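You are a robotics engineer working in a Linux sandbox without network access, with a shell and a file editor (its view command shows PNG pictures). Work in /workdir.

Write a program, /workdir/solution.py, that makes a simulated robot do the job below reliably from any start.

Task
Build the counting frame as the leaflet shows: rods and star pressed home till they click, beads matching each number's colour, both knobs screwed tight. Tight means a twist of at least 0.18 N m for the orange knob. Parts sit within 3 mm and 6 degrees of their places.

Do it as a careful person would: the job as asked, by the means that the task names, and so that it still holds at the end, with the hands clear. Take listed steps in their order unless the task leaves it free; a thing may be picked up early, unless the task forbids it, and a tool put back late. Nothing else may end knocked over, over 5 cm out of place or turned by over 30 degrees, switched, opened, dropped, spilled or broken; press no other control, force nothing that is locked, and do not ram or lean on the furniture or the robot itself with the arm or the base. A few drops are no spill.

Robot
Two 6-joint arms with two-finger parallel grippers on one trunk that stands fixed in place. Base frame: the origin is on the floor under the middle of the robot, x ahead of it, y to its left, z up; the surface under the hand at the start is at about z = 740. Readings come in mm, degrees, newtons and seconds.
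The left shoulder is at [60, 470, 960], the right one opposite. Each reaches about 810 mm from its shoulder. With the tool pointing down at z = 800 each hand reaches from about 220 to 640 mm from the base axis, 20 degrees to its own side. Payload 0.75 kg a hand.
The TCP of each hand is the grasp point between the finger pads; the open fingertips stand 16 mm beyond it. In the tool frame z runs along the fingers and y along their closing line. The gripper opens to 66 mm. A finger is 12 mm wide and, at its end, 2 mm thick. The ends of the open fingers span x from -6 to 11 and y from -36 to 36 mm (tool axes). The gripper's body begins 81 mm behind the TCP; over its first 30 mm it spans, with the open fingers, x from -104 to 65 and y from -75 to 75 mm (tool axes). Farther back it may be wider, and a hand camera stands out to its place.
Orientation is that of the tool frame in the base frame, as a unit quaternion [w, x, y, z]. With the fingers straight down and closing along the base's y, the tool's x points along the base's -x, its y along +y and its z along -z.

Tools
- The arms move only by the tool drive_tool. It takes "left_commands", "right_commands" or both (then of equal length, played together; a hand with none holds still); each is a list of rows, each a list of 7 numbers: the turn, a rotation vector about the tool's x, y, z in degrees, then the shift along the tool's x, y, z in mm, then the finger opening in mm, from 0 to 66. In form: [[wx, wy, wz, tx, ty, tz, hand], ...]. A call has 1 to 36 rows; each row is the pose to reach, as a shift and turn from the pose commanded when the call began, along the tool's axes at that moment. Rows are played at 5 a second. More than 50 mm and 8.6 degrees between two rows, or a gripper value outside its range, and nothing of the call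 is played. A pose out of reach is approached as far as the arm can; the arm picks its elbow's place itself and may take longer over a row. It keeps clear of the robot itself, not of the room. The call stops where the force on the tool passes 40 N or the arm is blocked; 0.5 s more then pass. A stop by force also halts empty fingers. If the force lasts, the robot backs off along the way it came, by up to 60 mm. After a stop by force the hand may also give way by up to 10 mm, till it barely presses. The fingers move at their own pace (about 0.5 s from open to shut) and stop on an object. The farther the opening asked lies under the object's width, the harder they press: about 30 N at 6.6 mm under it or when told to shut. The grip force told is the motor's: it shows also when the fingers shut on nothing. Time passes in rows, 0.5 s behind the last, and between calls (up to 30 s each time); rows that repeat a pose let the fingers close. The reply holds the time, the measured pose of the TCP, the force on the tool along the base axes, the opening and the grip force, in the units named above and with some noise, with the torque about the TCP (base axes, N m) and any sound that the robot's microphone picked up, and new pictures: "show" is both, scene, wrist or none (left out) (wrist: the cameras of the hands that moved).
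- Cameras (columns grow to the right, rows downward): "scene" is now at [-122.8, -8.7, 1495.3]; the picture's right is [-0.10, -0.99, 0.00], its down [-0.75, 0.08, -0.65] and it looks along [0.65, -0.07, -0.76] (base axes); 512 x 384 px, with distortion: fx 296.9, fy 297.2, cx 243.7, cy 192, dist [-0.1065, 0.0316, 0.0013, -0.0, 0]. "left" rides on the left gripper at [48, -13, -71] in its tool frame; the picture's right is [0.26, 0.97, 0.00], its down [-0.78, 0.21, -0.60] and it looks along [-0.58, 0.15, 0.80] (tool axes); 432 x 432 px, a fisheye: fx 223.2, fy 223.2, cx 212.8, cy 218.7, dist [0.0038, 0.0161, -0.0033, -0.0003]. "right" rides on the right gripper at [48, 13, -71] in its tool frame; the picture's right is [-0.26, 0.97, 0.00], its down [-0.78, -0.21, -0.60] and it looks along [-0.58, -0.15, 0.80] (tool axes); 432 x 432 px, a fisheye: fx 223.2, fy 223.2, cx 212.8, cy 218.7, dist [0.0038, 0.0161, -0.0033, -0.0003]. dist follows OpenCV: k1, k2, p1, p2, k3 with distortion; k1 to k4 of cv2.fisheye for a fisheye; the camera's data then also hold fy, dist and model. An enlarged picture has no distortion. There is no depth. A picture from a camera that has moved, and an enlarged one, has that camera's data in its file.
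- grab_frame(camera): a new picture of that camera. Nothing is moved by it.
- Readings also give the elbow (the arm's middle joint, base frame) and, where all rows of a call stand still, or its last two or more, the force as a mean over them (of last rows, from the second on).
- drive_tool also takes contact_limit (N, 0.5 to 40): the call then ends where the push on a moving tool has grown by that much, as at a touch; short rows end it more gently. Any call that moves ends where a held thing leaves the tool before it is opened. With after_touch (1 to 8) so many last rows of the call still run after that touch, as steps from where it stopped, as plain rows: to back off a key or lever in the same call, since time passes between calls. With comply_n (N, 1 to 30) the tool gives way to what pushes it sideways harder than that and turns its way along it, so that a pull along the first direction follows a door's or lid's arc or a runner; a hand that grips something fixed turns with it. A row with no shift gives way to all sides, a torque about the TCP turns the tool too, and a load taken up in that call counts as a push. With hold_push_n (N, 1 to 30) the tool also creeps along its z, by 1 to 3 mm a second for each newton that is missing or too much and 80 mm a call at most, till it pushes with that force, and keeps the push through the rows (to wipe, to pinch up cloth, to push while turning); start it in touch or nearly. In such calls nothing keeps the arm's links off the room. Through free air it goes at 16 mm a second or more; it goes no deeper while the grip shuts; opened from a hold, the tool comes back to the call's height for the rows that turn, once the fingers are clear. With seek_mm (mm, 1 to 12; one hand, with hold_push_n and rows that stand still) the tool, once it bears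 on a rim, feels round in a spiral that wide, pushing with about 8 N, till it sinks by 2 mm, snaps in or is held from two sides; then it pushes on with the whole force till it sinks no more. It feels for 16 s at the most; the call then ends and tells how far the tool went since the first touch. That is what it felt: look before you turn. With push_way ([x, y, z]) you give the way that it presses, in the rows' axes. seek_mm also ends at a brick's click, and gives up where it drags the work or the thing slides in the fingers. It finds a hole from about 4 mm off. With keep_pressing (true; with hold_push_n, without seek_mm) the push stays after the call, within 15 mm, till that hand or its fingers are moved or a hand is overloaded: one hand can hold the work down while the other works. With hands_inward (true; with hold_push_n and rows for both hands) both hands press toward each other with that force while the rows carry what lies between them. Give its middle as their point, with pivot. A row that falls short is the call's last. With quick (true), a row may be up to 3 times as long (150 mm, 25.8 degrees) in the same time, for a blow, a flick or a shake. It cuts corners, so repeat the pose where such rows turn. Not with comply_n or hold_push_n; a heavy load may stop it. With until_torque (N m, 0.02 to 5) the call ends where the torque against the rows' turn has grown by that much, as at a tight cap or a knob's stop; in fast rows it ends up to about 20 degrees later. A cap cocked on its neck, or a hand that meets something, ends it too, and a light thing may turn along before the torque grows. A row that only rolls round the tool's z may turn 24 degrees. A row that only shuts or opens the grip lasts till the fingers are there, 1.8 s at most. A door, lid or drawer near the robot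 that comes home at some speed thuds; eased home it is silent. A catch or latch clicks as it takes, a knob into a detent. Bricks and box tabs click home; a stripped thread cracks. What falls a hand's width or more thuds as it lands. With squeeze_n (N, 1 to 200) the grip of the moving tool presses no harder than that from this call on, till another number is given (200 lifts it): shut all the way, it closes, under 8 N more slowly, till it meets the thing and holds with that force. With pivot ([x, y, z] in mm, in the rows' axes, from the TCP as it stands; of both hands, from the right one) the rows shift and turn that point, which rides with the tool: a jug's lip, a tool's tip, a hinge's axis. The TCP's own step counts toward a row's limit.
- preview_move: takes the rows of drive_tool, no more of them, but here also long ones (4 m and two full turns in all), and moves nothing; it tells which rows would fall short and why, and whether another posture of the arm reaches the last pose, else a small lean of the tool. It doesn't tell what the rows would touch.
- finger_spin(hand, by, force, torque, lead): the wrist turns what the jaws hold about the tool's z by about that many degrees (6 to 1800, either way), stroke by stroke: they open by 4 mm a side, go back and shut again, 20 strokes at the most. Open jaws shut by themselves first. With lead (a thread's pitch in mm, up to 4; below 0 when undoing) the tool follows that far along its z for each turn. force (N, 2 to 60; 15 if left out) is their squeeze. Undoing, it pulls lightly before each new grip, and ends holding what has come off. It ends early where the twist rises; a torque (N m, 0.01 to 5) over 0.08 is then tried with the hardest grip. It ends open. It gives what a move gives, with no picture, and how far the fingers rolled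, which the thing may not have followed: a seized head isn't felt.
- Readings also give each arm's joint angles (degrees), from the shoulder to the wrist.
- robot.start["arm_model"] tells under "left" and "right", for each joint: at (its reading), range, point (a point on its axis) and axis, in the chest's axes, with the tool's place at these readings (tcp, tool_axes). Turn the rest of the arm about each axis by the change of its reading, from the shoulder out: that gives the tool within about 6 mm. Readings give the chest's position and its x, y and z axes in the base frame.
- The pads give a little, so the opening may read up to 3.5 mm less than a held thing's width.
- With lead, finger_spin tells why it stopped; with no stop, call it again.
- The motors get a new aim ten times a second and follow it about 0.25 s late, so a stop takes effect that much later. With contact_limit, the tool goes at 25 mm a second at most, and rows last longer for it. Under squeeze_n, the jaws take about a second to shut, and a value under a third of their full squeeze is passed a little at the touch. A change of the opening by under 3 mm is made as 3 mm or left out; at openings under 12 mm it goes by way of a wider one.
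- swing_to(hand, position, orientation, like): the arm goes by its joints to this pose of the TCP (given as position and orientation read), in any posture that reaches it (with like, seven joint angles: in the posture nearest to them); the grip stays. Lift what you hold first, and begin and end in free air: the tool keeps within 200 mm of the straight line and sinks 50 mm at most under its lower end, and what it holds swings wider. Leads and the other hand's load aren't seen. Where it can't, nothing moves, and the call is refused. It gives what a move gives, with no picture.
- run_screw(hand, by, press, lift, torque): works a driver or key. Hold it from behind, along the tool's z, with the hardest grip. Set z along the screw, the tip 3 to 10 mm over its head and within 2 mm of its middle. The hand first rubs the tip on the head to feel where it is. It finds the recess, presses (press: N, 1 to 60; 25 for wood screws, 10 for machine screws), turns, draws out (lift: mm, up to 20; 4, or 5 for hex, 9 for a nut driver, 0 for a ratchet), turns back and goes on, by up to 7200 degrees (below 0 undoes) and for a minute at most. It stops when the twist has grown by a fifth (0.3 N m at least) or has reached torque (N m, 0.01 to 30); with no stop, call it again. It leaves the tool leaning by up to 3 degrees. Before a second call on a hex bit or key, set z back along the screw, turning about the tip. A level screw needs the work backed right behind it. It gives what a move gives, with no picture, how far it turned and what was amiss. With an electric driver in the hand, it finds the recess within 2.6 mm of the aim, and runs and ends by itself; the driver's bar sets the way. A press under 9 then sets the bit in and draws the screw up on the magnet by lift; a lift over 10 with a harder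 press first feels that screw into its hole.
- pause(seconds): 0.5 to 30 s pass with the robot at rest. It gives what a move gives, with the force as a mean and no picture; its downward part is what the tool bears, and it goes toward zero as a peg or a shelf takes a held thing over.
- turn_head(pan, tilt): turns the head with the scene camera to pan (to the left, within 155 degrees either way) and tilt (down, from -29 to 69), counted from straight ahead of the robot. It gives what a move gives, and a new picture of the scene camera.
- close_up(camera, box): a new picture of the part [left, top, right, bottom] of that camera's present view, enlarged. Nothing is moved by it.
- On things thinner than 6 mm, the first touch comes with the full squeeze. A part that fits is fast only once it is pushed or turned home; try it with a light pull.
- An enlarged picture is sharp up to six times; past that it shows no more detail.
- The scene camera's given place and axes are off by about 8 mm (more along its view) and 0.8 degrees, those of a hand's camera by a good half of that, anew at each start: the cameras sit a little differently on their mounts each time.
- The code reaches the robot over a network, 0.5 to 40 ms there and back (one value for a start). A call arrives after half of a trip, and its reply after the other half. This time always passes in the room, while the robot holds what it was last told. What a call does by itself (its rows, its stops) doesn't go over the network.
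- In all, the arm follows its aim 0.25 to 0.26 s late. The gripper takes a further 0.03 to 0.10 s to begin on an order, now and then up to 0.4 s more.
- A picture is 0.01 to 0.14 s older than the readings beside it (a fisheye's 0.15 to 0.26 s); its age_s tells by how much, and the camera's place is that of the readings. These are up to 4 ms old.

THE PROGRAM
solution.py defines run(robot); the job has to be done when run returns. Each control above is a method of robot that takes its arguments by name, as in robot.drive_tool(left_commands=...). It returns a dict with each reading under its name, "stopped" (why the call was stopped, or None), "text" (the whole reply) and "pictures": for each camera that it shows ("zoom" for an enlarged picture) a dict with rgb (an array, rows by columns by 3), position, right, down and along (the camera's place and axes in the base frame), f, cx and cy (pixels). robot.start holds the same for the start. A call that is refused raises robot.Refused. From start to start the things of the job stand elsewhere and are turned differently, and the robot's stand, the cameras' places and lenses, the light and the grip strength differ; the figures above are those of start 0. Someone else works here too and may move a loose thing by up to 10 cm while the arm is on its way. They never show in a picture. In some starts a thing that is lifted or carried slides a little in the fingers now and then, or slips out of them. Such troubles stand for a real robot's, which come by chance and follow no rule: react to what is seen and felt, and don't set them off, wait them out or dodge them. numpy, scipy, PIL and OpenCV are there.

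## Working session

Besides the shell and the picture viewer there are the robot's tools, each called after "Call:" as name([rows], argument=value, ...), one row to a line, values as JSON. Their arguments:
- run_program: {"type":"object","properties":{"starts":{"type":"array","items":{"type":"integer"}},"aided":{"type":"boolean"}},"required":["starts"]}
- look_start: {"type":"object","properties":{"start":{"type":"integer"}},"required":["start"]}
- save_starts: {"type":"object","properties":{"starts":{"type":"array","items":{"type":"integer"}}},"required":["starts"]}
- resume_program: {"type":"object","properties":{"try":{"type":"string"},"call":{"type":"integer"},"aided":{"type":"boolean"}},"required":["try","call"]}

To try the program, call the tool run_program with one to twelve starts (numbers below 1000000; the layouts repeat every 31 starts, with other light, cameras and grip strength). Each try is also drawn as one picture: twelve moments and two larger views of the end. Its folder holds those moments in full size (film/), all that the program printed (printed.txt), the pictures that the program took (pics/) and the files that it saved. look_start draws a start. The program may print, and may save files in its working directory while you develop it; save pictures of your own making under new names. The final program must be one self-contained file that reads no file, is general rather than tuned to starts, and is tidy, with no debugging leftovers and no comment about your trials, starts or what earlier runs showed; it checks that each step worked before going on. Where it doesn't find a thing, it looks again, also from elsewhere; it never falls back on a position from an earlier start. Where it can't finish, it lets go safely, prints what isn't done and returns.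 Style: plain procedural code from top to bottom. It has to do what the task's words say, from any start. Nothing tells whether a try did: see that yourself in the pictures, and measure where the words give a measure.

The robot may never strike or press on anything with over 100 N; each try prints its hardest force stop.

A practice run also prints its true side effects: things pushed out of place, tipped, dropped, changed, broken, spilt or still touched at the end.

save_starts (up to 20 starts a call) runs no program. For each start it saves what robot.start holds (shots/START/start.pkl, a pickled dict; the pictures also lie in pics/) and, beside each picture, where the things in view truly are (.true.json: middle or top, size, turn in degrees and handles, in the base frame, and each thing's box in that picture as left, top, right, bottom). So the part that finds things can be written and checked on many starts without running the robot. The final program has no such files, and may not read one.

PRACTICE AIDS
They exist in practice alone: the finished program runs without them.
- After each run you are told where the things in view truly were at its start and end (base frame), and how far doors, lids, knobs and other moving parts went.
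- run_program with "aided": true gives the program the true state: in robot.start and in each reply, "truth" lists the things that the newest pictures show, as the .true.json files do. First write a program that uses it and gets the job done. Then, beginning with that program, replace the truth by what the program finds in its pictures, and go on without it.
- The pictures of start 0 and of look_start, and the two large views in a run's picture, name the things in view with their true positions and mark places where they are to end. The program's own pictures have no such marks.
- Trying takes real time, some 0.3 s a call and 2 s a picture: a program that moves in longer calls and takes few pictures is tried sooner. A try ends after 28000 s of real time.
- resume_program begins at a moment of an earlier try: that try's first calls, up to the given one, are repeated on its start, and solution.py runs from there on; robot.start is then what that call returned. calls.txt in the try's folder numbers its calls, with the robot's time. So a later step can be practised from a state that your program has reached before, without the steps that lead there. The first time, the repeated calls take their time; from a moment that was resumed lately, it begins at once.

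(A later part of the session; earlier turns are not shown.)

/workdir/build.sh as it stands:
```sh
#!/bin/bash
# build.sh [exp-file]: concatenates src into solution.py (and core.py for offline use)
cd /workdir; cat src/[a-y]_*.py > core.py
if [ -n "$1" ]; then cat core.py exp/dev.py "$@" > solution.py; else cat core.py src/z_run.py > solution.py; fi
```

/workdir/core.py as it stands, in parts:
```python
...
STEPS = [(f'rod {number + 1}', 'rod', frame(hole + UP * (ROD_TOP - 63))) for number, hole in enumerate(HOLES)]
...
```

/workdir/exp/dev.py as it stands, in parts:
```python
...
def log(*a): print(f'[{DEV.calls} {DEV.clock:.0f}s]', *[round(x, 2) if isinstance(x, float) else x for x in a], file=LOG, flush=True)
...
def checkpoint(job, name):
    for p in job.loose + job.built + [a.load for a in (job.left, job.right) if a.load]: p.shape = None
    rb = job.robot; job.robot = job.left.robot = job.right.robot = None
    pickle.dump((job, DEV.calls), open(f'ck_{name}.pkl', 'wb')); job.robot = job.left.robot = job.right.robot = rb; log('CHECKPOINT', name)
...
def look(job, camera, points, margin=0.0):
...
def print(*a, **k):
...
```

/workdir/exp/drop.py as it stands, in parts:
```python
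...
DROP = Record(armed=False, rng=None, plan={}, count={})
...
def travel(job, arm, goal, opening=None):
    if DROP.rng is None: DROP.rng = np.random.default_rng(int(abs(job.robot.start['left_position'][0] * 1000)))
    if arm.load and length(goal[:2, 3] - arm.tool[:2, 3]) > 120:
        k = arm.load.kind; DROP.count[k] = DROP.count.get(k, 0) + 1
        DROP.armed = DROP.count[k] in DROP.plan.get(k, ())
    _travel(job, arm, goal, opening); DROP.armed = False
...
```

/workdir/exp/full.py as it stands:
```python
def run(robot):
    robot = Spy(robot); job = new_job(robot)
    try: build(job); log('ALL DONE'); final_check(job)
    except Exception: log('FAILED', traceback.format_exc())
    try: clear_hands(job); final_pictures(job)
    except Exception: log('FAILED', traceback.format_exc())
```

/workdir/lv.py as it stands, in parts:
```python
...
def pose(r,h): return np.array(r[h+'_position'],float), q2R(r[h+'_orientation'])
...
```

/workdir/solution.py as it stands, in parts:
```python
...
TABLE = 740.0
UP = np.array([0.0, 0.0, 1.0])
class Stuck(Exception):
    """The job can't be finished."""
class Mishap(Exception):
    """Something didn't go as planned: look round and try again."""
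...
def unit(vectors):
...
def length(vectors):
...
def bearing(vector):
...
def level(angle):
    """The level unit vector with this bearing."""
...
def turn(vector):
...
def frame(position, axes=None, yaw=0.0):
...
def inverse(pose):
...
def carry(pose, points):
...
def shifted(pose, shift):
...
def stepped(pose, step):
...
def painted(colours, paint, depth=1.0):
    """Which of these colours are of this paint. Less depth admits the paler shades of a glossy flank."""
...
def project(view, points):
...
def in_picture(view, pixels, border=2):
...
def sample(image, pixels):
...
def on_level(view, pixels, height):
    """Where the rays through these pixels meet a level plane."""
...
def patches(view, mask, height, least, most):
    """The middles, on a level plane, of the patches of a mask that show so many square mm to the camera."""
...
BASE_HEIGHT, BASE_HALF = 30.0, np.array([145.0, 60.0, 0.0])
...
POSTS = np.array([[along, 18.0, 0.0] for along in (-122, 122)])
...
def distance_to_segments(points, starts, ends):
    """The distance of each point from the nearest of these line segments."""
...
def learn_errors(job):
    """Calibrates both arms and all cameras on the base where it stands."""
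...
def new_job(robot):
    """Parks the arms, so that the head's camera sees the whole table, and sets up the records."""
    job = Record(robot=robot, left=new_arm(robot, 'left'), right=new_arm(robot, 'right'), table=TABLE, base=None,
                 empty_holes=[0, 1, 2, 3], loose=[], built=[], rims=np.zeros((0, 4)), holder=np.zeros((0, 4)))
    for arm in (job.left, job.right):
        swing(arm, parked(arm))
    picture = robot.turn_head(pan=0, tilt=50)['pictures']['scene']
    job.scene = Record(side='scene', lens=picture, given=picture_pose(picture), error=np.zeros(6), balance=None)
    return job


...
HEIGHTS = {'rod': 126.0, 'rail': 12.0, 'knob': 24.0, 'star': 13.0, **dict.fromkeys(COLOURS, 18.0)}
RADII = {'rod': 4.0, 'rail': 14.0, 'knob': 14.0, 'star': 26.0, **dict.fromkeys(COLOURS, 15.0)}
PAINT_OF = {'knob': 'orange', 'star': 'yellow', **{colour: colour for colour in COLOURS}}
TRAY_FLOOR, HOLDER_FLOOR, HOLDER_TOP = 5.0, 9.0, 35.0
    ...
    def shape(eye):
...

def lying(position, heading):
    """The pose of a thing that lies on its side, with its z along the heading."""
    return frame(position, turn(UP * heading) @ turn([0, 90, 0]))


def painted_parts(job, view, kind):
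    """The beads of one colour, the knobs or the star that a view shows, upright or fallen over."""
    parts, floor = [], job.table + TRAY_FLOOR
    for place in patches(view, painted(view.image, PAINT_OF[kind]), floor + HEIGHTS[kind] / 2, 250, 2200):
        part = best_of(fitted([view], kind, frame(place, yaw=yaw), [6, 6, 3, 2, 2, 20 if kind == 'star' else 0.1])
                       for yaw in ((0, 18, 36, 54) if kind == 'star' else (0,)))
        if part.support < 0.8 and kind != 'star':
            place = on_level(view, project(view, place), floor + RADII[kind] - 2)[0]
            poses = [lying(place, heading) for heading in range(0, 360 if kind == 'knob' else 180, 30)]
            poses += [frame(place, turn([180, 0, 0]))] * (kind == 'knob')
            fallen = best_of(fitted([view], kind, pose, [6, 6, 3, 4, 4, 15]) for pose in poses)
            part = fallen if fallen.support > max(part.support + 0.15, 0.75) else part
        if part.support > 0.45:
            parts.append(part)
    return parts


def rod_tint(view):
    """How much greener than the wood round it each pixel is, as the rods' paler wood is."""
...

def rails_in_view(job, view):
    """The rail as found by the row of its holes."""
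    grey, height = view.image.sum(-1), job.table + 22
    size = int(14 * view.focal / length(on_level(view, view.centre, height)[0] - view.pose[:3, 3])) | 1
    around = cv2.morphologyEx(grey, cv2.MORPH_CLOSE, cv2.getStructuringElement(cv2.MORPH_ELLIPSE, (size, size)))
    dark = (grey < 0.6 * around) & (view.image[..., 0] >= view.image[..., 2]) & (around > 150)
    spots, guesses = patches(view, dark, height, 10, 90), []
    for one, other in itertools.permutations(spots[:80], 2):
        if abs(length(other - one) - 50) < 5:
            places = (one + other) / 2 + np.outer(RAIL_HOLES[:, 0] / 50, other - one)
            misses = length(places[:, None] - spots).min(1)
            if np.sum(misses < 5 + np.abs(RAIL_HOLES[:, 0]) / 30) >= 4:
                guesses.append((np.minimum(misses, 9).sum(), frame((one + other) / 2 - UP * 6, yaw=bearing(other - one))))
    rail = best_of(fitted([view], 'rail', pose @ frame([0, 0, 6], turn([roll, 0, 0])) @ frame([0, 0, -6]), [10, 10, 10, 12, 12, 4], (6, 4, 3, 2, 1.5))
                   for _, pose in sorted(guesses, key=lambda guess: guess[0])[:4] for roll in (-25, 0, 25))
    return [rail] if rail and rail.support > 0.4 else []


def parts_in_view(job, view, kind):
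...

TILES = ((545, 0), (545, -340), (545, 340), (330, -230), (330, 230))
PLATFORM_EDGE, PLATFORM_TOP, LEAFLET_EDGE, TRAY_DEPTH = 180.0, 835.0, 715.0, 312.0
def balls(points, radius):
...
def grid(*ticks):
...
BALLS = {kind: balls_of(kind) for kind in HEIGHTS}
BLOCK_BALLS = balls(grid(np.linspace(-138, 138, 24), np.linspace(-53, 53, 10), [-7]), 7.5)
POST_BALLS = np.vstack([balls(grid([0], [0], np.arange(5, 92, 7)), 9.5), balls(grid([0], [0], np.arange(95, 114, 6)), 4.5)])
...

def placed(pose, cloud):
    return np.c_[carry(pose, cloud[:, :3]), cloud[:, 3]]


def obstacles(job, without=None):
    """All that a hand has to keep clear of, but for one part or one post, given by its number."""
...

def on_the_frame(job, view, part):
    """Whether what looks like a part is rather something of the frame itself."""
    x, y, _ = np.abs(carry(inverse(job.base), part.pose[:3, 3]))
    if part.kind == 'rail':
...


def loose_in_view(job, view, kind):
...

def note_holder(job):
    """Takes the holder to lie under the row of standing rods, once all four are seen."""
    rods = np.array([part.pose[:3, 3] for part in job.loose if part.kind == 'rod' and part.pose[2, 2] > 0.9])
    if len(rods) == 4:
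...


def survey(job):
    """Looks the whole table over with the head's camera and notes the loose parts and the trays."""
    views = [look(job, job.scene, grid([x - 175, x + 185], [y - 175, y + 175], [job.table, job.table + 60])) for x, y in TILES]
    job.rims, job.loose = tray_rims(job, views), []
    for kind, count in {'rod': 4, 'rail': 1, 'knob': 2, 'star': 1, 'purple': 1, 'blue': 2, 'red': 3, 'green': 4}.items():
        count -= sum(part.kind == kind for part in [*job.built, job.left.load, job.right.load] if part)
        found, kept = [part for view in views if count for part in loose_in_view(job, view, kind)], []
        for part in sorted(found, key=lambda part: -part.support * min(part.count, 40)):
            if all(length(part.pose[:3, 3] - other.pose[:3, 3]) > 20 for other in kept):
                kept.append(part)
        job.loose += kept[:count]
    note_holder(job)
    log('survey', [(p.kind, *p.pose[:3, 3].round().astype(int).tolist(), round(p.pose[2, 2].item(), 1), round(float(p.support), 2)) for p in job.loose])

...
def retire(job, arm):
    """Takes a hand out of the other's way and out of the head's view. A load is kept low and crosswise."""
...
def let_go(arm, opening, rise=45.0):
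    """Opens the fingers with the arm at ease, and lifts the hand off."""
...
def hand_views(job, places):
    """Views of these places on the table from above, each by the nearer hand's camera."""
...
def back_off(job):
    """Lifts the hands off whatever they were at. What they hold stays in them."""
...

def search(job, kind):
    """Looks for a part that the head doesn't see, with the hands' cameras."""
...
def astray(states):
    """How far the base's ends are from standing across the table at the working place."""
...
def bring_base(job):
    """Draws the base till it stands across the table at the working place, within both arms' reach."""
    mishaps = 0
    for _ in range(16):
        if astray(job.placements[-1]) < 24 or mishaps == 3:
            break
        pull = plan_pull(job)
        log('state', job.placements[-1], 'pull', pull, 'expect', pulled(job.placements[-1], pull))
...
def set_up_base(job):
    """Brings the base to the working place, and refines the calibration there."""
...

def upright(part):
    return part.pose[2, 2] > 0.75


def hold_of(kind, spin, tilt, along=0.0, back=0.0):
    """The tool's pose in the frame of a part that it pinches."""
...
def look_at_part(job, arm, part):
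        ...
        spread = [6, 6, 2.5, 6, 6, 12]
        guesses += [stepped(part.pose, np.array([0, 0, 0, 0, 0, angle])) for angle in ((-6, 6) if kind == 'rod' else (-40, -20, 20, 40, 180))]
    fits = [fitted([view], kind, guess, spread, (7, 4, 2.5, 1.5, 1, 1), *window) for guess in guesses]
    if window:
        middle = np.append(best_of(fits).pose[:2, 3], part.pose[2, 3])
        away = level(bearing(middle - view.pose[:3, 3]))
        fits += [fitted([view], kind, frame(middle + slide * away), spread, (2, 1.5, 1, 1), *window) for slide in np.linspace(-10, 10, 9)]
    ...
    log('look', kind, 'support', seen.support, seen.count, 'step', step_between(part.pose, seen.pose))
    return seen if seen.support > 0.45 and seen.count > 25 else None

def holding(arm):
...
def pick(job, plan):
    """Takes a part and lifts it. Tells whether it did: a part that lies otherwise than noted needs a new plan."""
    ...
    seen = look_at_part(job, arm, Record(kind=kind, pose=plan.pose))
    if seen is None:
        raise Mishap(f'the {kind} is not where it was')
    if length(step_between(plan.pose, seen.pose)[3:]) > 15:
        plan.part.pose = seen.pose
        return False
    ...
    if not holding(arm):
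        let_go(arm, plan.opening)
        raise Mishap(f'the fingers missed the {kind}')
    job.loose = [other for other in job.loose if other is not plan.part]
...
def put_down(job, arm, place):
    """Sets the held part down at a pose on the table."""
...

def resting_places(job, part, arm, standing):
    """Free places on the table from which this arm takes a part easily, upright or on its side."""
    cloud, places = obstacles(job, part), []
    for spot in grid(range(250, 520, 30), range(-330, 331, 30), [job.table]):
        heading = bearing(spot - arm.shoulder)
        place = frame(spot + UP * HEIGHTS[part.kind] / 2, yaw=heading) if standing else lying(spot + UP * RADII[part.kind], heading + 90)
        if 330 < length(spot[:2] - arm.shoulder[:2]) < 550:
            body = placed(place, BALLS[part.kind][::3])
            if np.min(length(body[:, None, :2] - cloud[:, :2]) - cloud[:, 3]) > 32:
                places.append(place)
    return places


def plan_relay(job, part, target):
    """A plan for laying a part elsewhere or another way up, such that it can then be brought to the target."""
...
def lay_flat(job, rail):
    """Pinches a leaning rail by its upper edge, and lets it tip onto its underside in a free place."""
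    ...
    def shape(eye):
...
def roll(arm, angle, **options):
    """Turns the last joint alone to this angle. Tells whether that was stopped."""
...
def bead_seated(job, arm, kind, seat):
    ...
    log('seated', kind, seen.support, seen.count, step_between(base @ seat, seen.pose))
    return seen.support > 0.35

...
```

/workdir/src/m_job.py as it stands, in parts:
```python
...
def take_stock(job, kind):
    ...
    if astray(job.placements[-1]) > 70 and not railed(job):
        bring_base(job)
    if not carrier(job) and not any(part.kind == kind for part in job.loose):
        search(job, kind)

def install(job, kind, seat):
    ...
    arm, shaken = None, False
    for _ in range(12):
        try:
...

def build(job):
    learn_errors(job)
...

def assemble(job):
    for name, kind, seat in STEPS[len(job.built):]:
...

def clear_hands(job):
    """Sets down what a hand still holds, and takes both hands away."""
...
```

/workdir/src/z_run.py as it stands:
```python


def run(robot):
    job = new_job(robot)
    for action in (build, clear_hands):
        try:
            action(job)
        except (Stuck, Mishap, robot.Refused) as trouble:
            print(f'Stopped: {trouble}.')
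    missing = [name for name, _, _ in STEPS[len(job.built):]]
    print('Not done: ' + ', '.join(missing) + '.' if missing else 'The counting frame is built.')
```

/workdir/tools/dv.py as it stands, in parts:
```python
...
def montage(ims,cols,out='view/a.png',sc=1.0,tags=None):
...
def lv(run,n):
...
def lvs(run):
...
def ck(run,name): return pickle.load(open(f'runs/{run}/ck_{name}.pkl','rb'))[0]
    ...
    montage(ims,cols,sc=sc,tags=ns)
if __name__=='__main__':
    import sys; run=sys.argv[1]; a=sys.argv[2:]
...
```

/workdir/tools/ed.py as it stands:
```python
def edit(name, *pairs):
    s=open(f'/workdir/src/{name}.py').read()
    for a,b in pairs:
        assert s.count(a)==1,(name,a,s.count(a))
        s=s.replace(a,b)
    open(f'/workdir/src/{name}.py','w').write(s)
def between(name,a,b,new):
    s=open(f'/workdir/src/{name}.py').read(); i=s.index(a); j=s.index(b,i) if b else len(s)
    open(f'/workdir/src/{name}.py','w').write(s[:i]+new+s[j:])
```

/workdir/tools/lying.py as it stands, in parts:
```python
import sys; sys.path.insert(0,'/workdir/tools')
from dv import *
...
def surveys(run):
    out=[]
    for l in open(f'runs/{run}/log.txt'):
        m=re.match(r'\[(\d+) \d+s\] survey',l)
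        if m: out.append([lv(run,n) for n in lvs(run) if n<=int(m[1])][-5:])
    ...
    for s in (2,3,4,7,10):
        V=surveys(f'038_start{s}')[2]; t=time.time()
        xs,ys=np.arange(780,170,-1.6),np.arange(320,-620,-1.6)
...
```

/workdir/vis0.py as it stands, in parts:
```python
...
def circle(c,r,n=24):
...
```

View /workdir/view/a.png

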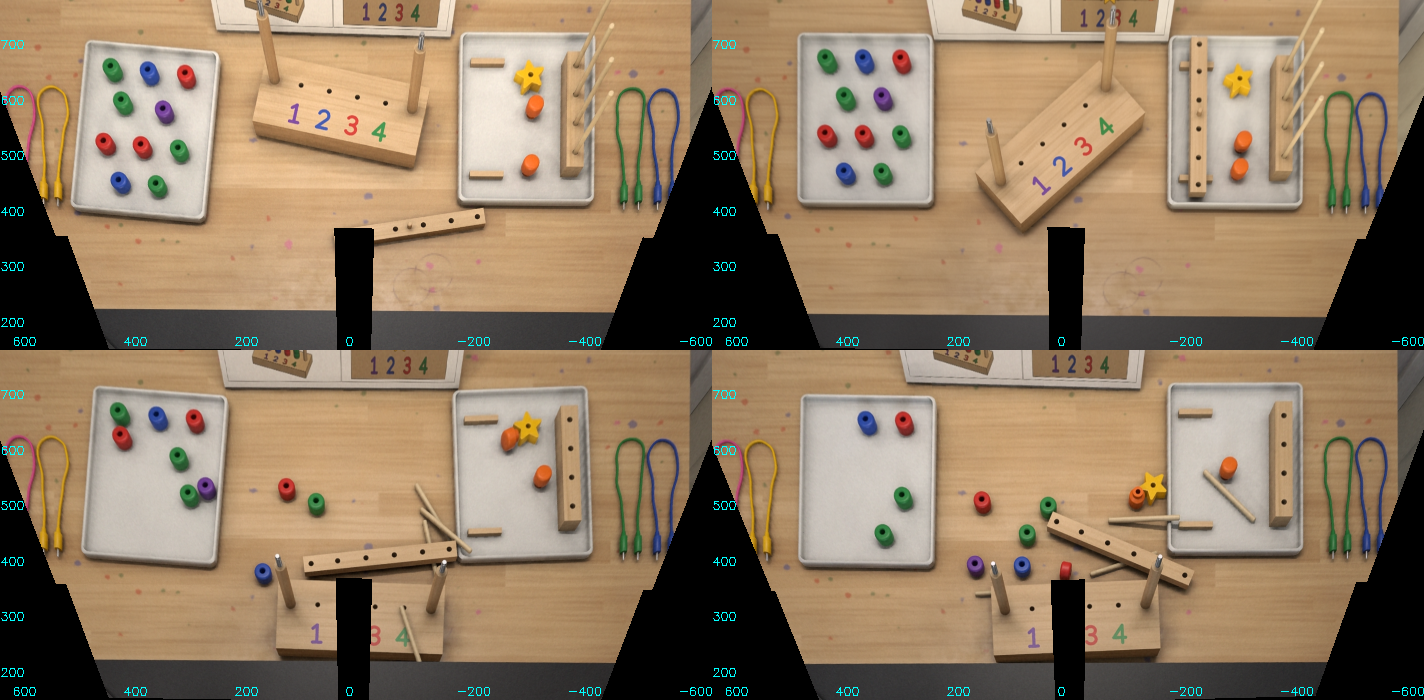

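```bash
cd /workdir && cp -r src src_037b && python3 - <<'E'
import sys; sys.path.insert(0,'tools')
from ed import *
edit('f_parts',
('''    parts, floor = [], job.table + TRAY_FLOOR
    for place in patches(view, painted(view.image, PAINT_OF[kind]), floor + HEIGHTS[kind] / 2, 250, 2200):
''','''    parts = []
    for place in patches(view, painted(view.image, PAINT_OF[kind]), job.table + TRAY_FLOOR + HEIGHTS[kind] / 2, 250, 2200):
        floor = floor_behind(job, view, place, HEIGHTS[kind] / 2)
        place = on_level(view, project(view, place), floor + HEIGHTS[kind] / 2)[0]
'''),
('''def painted_parts(job''','''def floor_behind(job, view, point, rise):
    """The height of what a thing lies on that is seen toward this point, with its middle so far over that."""
    local = carry(inverse(job.base), on_level(view, project(view, point), job.base[2, 3] + rise)[0])
    return job.base[2, 3] if np.all(np.abs(local[:2]) < BASE_HALF[:2]) else job.table + TRAY_FLOOR


def painted_parts(job'''),
('''def rails_in_view(job''','''def fallen_rods(job, view):
    """Rods that lie on their side, as strips of paler wood between two edges. Their support is how clearly that shows."""
    tint, woody = rod_tint(view)
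    layers, height = np.dstack([view.image, tint, woody]).astype(np.float32), job.table + RADII['rod'] + 1
    middle, ticks, found = on_level(view, np.array(woody.shape[::-1]) / 2, height)[0], np.arange(-300, 300, 1.5), []
    for heading in range(0, 180, 3):
        places = middle + ticks[:, None, None] * level(heading) + ticks[:, None] * level(heading + 90)
        pixels = project(view, places)
        chart = np.dstack([sample(layers[..., :3], pixels), sample(layers[..., 3:], pixels)])
        along, across = (length(np.gradient(chart[..., :3], axis=axis)) for axis in (0, 1))
        edge = cv2.dilate(np.clip(across - along, 0, 12), np.ones((1, 2)))
        likeness = (np.minimum(np.roll(edge, 3, 1), np.roll(edge, -3, 1)) / 2 * chart[..., 4] + chart[..., 3]) * in_picture(view, pixels)
        thirds = [np.roll(cv2.blur(likeness.astype(np.float32), (1, 27)), shift, 0) for shift in (-28, 0, 28, -58, 58)]
        scores = (np.mean(thirds[:3], 0) + np.min(thirds[:3], 0)) / 2 - 0.2 * np.maximum(*thirds[3:])
        peaks = (scores == cv2.dilate(scores, np.ones((41, 9)))) & (scores > 4)
        found += [(score, place, heading) for score, place in zip(scores[peaks], places[peaks])]
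    rods = []
    for score, place, heading in sorted(found, key=lambda peak: -peak[0]):
        place = on_level(view, project(view, place), max(floor_behind(job, view, place, 4.0), height) + 2)[0]
        if all(distance_to_segments(place, *carry(rod.pose, [[UP * 70], [-UP * 70]])) > 10 for rod in rods):
            rods.append(Record(kind='rod', pose=lying(place, heading), support=score / 10, count=40))
    return rods


def rails_in_view(job'''))
between('g_survey','def on_the_frame','def note_holder','''def in_line(view, points, cloud, margin):
    """The share of these points that a view shows within a margin of the balls of a cloud."""
    scale = length(cloud[:, :3] - view.pose[:3, 3]) / view.focal
    gaps = length(project(view, np.reshape(points, (-1, 1, 3))) - project(view, cloud[:, :3])) * scale - cloud[:, 3]
    return np.mean(gaps.min(1, initial=np.inf) < margin)


def on_the_frame(job, view, part):
    """Whether what looks like a part is rather something of the frame itself."""
    if part.kind == 'rail':
        return bool(np.all(np.abs(carry(inverse(job.base), part.pose[:3, 3]))[:2] < [BASE_HALF[0], 45]))
    alike = [placed(job.base @ other.pose, BALLS[part.kind]) for other in job.built if other.kind == part.kind]
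    if part.kind == 'rod':
        alike += [placed(job.base @ frame(post), POST_BALLS) for post in POSTS]
        if upright(part):
            alike.append(placed(job.base, BLOCK_BALLS))
    points = placed(part.pose, BALLS['rod'])[:, :3] if part.kind == 'rod' else part.pose[:3, 3]
    return bool(alike) and in_line(view, points, np.vstack(alike), 7.0) > 0.6


def believable(job, view, parts):
    """Those of these parts that lie loose, but for any at a place where a hand has looked for it in vain."""
    return [part for part in parts if part.pose[0, 3] < LEAFLET_EDGE + 10 and not on_the_frame(job, view, part)
            and all(other.kind != part.kind or length(other.pose[:3, 3] - part.pose[:3, 3]) > 12 for other in job.phantoms)]


def distinct(parts):
    """These parts with the clearest first, and each only once."""
    kept = []
    for part in sorted(parts, key=lambda part: -part.support * min(part.count, 40)):
        if all(length(part.pose[:3, 3] - other.pose[:3, 3]) > 20 for other in kept):
            kept.append(part)
    return kept


def head_views(job):
    return [look(job, job.scene, grid([x - 175, x + 185], [y - 175, y + 175], [job.table, job.table + 60])) for x, y in TILES]


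''')
edit('g_survey',
('(330, -230), (330, 230))','(330, -260), (330, 260), (330, 0))'),
('''    views = [look(job, job.scene, grid([x - 175, x + 185], [y - 175, y + 175], [job.table, job.table + 60])) for x, y in TILES]
    job.rims''','''    views = head_views(job)
    job.rims'''),
('''        found, kept = [part for view in views if count for part in loose_in_view(job, view, kind)], []
        for part in sorted(found, key=lambda part: -part.support * min(part.count, 40)):
            if all(length(part.pose[:3, 3] - other.pose[:3, 3]) > 20 for other in kept):
                kept.append(part)
        job.loose += kept[:count]
''','''        job.loose += distinct([part for view in views if count for part in believable(job, view, parts_in_view(job, view, kind))])[:count]
'''),
("part.kind == 'rod' and part.pose[2, 2] > 0.9])","part.kind == 'rod' and upright(part)])"))
edit('j_pick',('''def upright(part):
    return part.pose[2, 2] > 0.75


''',''))
edit('f_parts',('''def lying(position''','''def upright(part):
    return part.pose[2, 2] > 0.75


def lying(position'''))
between('h_search','def search(',None,'''def hidden_parts(job, view, kind):
    """The parts of a kind in a view, with fallen rods too. Strips along the edges of known things count for less."""
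    parts = parts_in_view(job, view, kind)
    if kind == 'rod':
        known = np.vstack([obstacles(job), balls(grid([LEAFLET_EDGE], range(-260, 261, 10), [job.table]), 12.0)])
        for rod in fallen_rods(job, view):
            rod.support *= 1 - 0.4 * in_line(view, placed(rod.pose, BALLS['rod'])[:, :3], known, 3.0) ** 2
            parts += [rod] * bool(rod.support > 0.4)
    return believable(job, view, parts)


def search(job, kind):
    """Looks for a part that the survey has missed: once more with the head's camera, then with the hands'."""
    places = [(x, side * y) for side in (1, -1) for x, y in ((230, 110), (420, 60), (280, 330), (540, 260), (540, 460))]
    for views in itertools.chain([head_views(job)], ([view] for view in hand_views(job, places))):
        found = distinct([part for view in views for part in hidden_parts(job, view, kind)])
        log('search', kind, [(*p.pose[:3, 3].round().astype(int).tolist(), round(float(p.support), 2)) for p in found])
        if found:
            job.loose.append(found[0])
            return
    job.phantoms = []
''')
edit('d_base' if False else 'e_calibration',("loose=[], built=[], rims=np.zeros((0, 4)), holder=np.zeros((0, 4)))","loose=[], built=[], phantoms=[], rims=np.zeros((0, 4)), holder=np.zeros((0, 4)), lane=LANE)"))
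edit('g_survey',('''

def placed(pose, cloud):''','''LANE = balls(grid(range(230, 460, 20), range(-150, 131, 20), [TABLE]), 10.0)


def placed(pose, cloud):'''))
between('j_pick','def resting_places','def plan_relay','''def resting_places(job, part, arm, standing):
    """Free places on the table from which this arm takes a part easily, upright or on its side."""
    cloud, places = np.vstack([obstacles(job, part), job.lane]), []
    for spot in grid(range(250, 520, 30), range(-330, 331, 30), [job.table]):
        heading = bearing(spot - arm.shoulder)
        for yaw in (heading, 90) if part.kind == 'rail' else (heading,):
            place = frame(spot + UP * HEIGHTS[part.kind] / 2, yaw=yaw) if standing else lying(spot + UP * RADII[part.kind], yaw + 90)
            body = placed(place, BALLS[part.kind][::3])
            if 330 - 40 * (yaw == 90) < length(spot[:2] - arm.shoulder[:2]) < 550 and body[:, 0].min() > PLATFORM_EDGE + 45:
                places += [place] * bool(np.min(length(body[:, None, :2] - cloud[:, :2]) - cloud[:, 3]) > 32)
    return places


''')
edit('j_pick',('''    if seen is None:
        raise Mishap(f'the {kind} is not where it was')
    if length(step_between''','''    if seen is None:
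        job.phantoms.append(plan.part)
        raise Mishap(f'the {kind} is not where it was')
    if length(step_between'''),
('''        let_go(arm, plan.opening)
        raise Mishap(f'the fingers missed''','''        job.phantoms += [plan.part] * (kind == 'rod')
        let_go(arm, plan.opening)
        raise Mishap(f'the fingers missed'''),
("return seen if seen.support > 0.45 and seen.count > 25 else None","return seen if seen.support > (0.65 if window else 0.45) and seen.count > 25 else None"))
edit('i_drag',('''    mishaps = 0
    for _ in range(16):
        if astray(job.placements[-1]) < 24 or mishaps == 3:
            break
''','''    mishaps, distances = 0, []
    for _ in range(16):
        distances.append(astray(job.placements[-1]))
        stalled = distances[-1] < 90 and min(distances[:-4], default=np.inf) < distances[-1] + 10
        if distances[-1] < 24 or stalled or mishaps == 3:
            break
'''),
('''    bring_base(job)
    for arm in free_arms''','''    bring_base(job)
    job.lane = LANE[:0]
    for arm in free_arms'''))
edit('l_fasten',("return seen.support > 0.35","return seen.support > 0.28"))
between('m_job','def build(job)','def assemble','''def empty_hands(job):
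    """Sets down what a hand still holds, and takes both hands away."""
    for arm in (job.left, job.right):
        if holding(arm):
            places = resting_places(job, arm.load, arm, True)
            if not places:
                raise Stuck(f'there is no room to set the {arm.load.kind} down')
            put_down(job, arm, min(places, key=lambda place: length(place[:2, 3] - arm.tool[:2, 3])))
        retire(job, arm)


def clear_lane(job):
    """Lays aside the parts that lie where the base is to be drawn."""
    for _ in range(4):
        part = next((part for part in job.loose if part.pose[0, 3] < 440 and abs(part.pose[1, 3]) < 200), None)
        if part is None:
            return
        try:
            if part.kind == 'rail' and not upright(part):
                lay_flat(job, part)
                continue
            plan, spot = plan_relay(job, part, part.pose)
            log('lane', part.kind, plan.mark, None if spot is None else spot[:3, 3])
            if plan.mark < -6:
                return
            if pick(job, plan):
                put_down(job, plan.arm, spot)
        except Mishap as mishap:
            print(f'While making room: {mishap}.')
            log('MISHAP', mishap)
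            back_off(job)
        empty_hands(job)
        survey(job)


def build(job):
    learn_errors(job)
    survey(job)
    clear_lane(job)
    set_up_base(job)
    survey(job)
    assemble(job)


''')
between('m_job','def clear_hands',None,'')
s=open('src/m_job.py').read().rstrip()+'\n'; open('src/m_job.py','w').write(s)
edit('m_job',("for _ in range(12):","for _ in range(16):"))
E
sed -i 's/clear_hands/empty_hands/' src/z_run.py exp/full.py
sed -i 's/for p in job.loose + job.built +/for p in job.loose + job.phantoms + job.built +/' exp/dev.py
./build.sh && python3 tools/lint.py solution.py | tail -3
```

```text
undefined ['DEV', 'checkpoint', 'log']
unused ['_', 'balls_of', 'star_point', 'stroke_outline']
dups set()
```

```bash
cd /workdir && python3 - <<'E'
import sys; sys.path.insert(0,'tools')
from ed import *
edit('g_survey',("alike = [placed(job.base @ other.pose, BALLS[part.kind]) for other in job.built if other.kind == part.kind]",
"alike = [placed(job.base @ seat, BALLS[kind]) for _, kind, seat in STEPS[:len(job.built) + 1] if kind == part.kind]"))
E
./build.sh; cat > tools/offsurvey.py <<'E'
import sys; sys.path.insert(0,'/workdir/tools')
from dv import *
import re,core,time
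core.log=lambda *a:None
def surveys(run,k=5):
    out=[]
    for l in open(f'runs/{run}/log.txt'):
        m=re.match(r'\[(\d+) \d+s\] survey',l)
        if m: out.append([n for n in lvs(run) if n<=int(m[1])][-k:])
    return out
def chart(V,parts,x=(780,170),y=(560,-560),st=1.6):
    xs,ys=np.arange(*x,-st),np.arange(*y,-st)
    P=grid(xs,ys,[744]).reshape(len(xs),len(ys),3); im=np.zeros(P.shape,np.float32)
    for v in V[::-1]:
        uv=project(v,P); m=in_picture(v,uv); im[m]=sample(v.image,uv)[m]
    im=np.clip(im,0,255).astype(np.uint8)
    def px(q):
        q=on_level(V[0],project(V[0],q),744)[0]; return int((y[0]-q[1])/st),int((x[0]-q[0])/st)
    for p in parts:
        if p.kind=='rod':
            for q in carry(p.pose,[UP*63,-UP*63]): cv2.circle(im,px(q),3,(255,0,255),-1)
        c=px(p.pose[:3,3]); cv2.putText(im,f'{p.kind[:2]}{p.support*10:.0f}'+('' if upright(p) else '~'),(c[0]+6,c[1]),0,.4,(0,0,0),1)
    return im
if __name__=='__main__':
    ims=[]
    for s in (2,3,4,7,10):
        run=f'038_start{s}'; job=ck(run,sys.argv[1]); job.phantoms=[]; job.lane=LANE[:0]
        V=[lv(run,n) for n in surveys(run)[int(sys.argv[2])]]
        core.head_views=lambda job:V
        t=time.time(); core.survey(job); t1=time.time()
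        job.loose=[p for p in job.loose if p.kind!='rod']
        found=distinct([p for v in V for p in hidden_parts(job,v,'rod')])
        print(s,round(t1-t,1),round(time.time()-t1,1),[round(float(p.support),2) for p in found])
        ims.append(chart(V,job.loose+found))
    montage(ims,2)
E
python3 tools/offsurvey.py after11 3
```

```text
2 2.6 12.6 [0.96, 0.61, 0.57, 0.49, 0.45, 0.45, 0.44, 0.42, 0.42, 0.41, 0.38]
3 2.7 12.0 [1.12, 1.1, 1.1, 0.66, 0.63, 0.5, 0.49, 0.47, 0.44, 0.4]
4 2.5 12.5 [0.96, 0.85, 0.76, 0.55, 0.53, 0.5, 0.47, 0.44, 0.44, 0.44, 0.42, 0.4]
7 2.2 12.6 [1.05, 0.98, 0.98, 0.81, 0.55, 0.53, 0.52, 0.5, 0.48, 0.46, 0.45, 0.44, 0.43, 0.42, 0.41]
10 2.5 12.8 [0.97, 0.95, 0.94, 0.93, 0.9, 0.85, 0.84, 0.77, 0.68, 0.61, 0.59, 0.48, 0.44, 0.4, 0.4]
```

View /workdir/view/a.png

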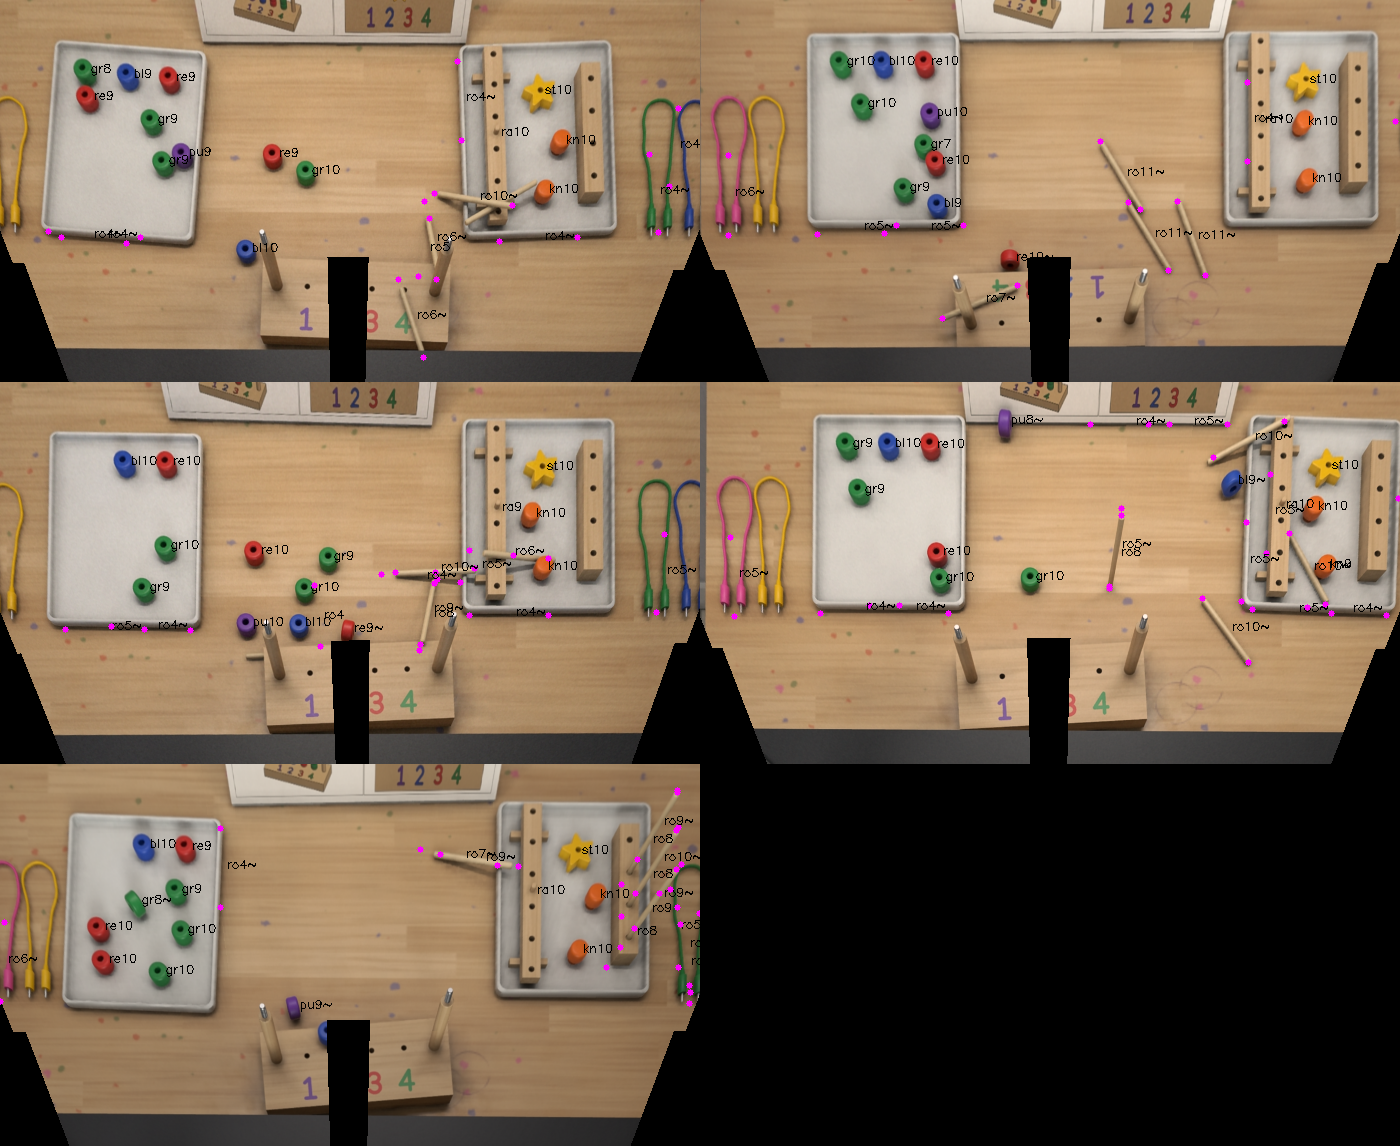

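```bash
cd /workdir && python3 - <<'E'
import sys; sys.path.insert(0,'tools')
from ed import *
edit('h_search',("bool(rod.support > 0.4)","bool(rod.support > 0.45 and abs(rod.pose[1, 3]) < 450)"))
edit('j_pick',('''        guesses += [stepped(part.pose, np.array([0, 0, 0, 0, 0, angle])) for angle in ((-6, 6) if kind == 'rod' else (-40, -20, 20, 40, 180))]
''','''        guesses += [stepped(part.pose, np.array([0, 0, 0, 0, 0, angle])) for angle in ((-6, 6) if kind == 'rod' else (-40, -20, 20, 40, 180))]
        if kind == 'rod':
            guesses += [shifted(part.pose, nearer * unit(job.scene.given[:3, 3] - part.pose[:3, 3])) @ frame(UP * slide, turn([0, slope, 0]))
                        for nearer, slope in ((0, 0), (12, 8), (12, -8), (25, 0), (25, 14), (25, -14)) for slide in (-10, 0, 10)]
'''))
import pickle
key={s:round(pickle.load(open(f'shots/{s}/start.pkl','rb'))['left_position'][0],0) for s in range(20)}
print(key)
E
cat > exp/e17.py <<'E'
_new_job = new_job
def new_job(robot):
    x = robot.start['left_position'][0], robot.start['right_position'][0]
    for (a, b), plan in PLANS.items():
        if abs(a - x[0]) + abs(b - x[1]) < 1.5: DROP.plan = plan
    log('PLAN', DROP.plan)
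    return _new_job(robot)
E
python3 - <<'E'
import pickle
def key(s):
    d=pickle.load(open(f'/workdir/shots/{s}/start.pkl','rb')); return (d['left_position'][0],d['right_position'][0])
P={key(s):p for s,p in {0:{'rod':(1,3),'purple':(1,),'red':(2,),'knob':(1,),'star':(1,),'rail':(1,)},
 2:{'rod':(2,),'blue':(1,),'green':(2,),'knob':(2,),'star':(1,),'rail':(1,)},
 4:{'rod':(4,),'red':(1,3),'green':(4,),'knob':(3,),'star':(1,),'rail':(1,)},
 7:{'rod':(1,),'purple':(1,),'green':(1,),'knob':(1,),'star':(1,)},
 9:{'rod':(3,),'blue':(2,),'green':(3,),'knob':(2,),'rail':(1,)},
 10:{'rod':(2,4),'red':(2,),'knob':(1,),'star':(1,)}}.items()}
open('/workdir/exp/e17.py','a').write(f'PLANS = {P!r}\n'); print([key(s) for s in (1,3,11,16,13,17)],list(P))
E
cd /workdir; ./build.sh exp/drop.py exp/e17.py exp/full.py; python3 tools/lint.py solution.py | tail -3; nproc
```

```text
{0: 320.0, 1: 314.0, 2: 377.0, 3: 339.0, 4: 325.0, 5: 316.0, 6: 262.0, 7: 334.0, 8: 338.0, 9: 325.0, 10: 377.0, 11: 369.0, 12: 346.0, 13: 276.0, 14: 348.0, 15: 398.0, 16: 340.0, 17: 368.0, 18: 364.0, 19: 376.0}
[(313.5, 262.9), (338.8, 375.8), (368.8, 393.9), (340.1, 319.0), (276.2, 408.5), (368.2, 338.3)] [(320.4, 275.2), (376.9, 342.2), (324.7, 336.3), (333.5, 344.2), (325.0, 329.3), (377.4, 332.4)]
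undefined []
unused ['_', 'balls_of', 'restore', 'star_point', 'stroke_outline', 'time']
dups {'fitted', 'follow', 'look', 'travel', 'new_job'}
2
```

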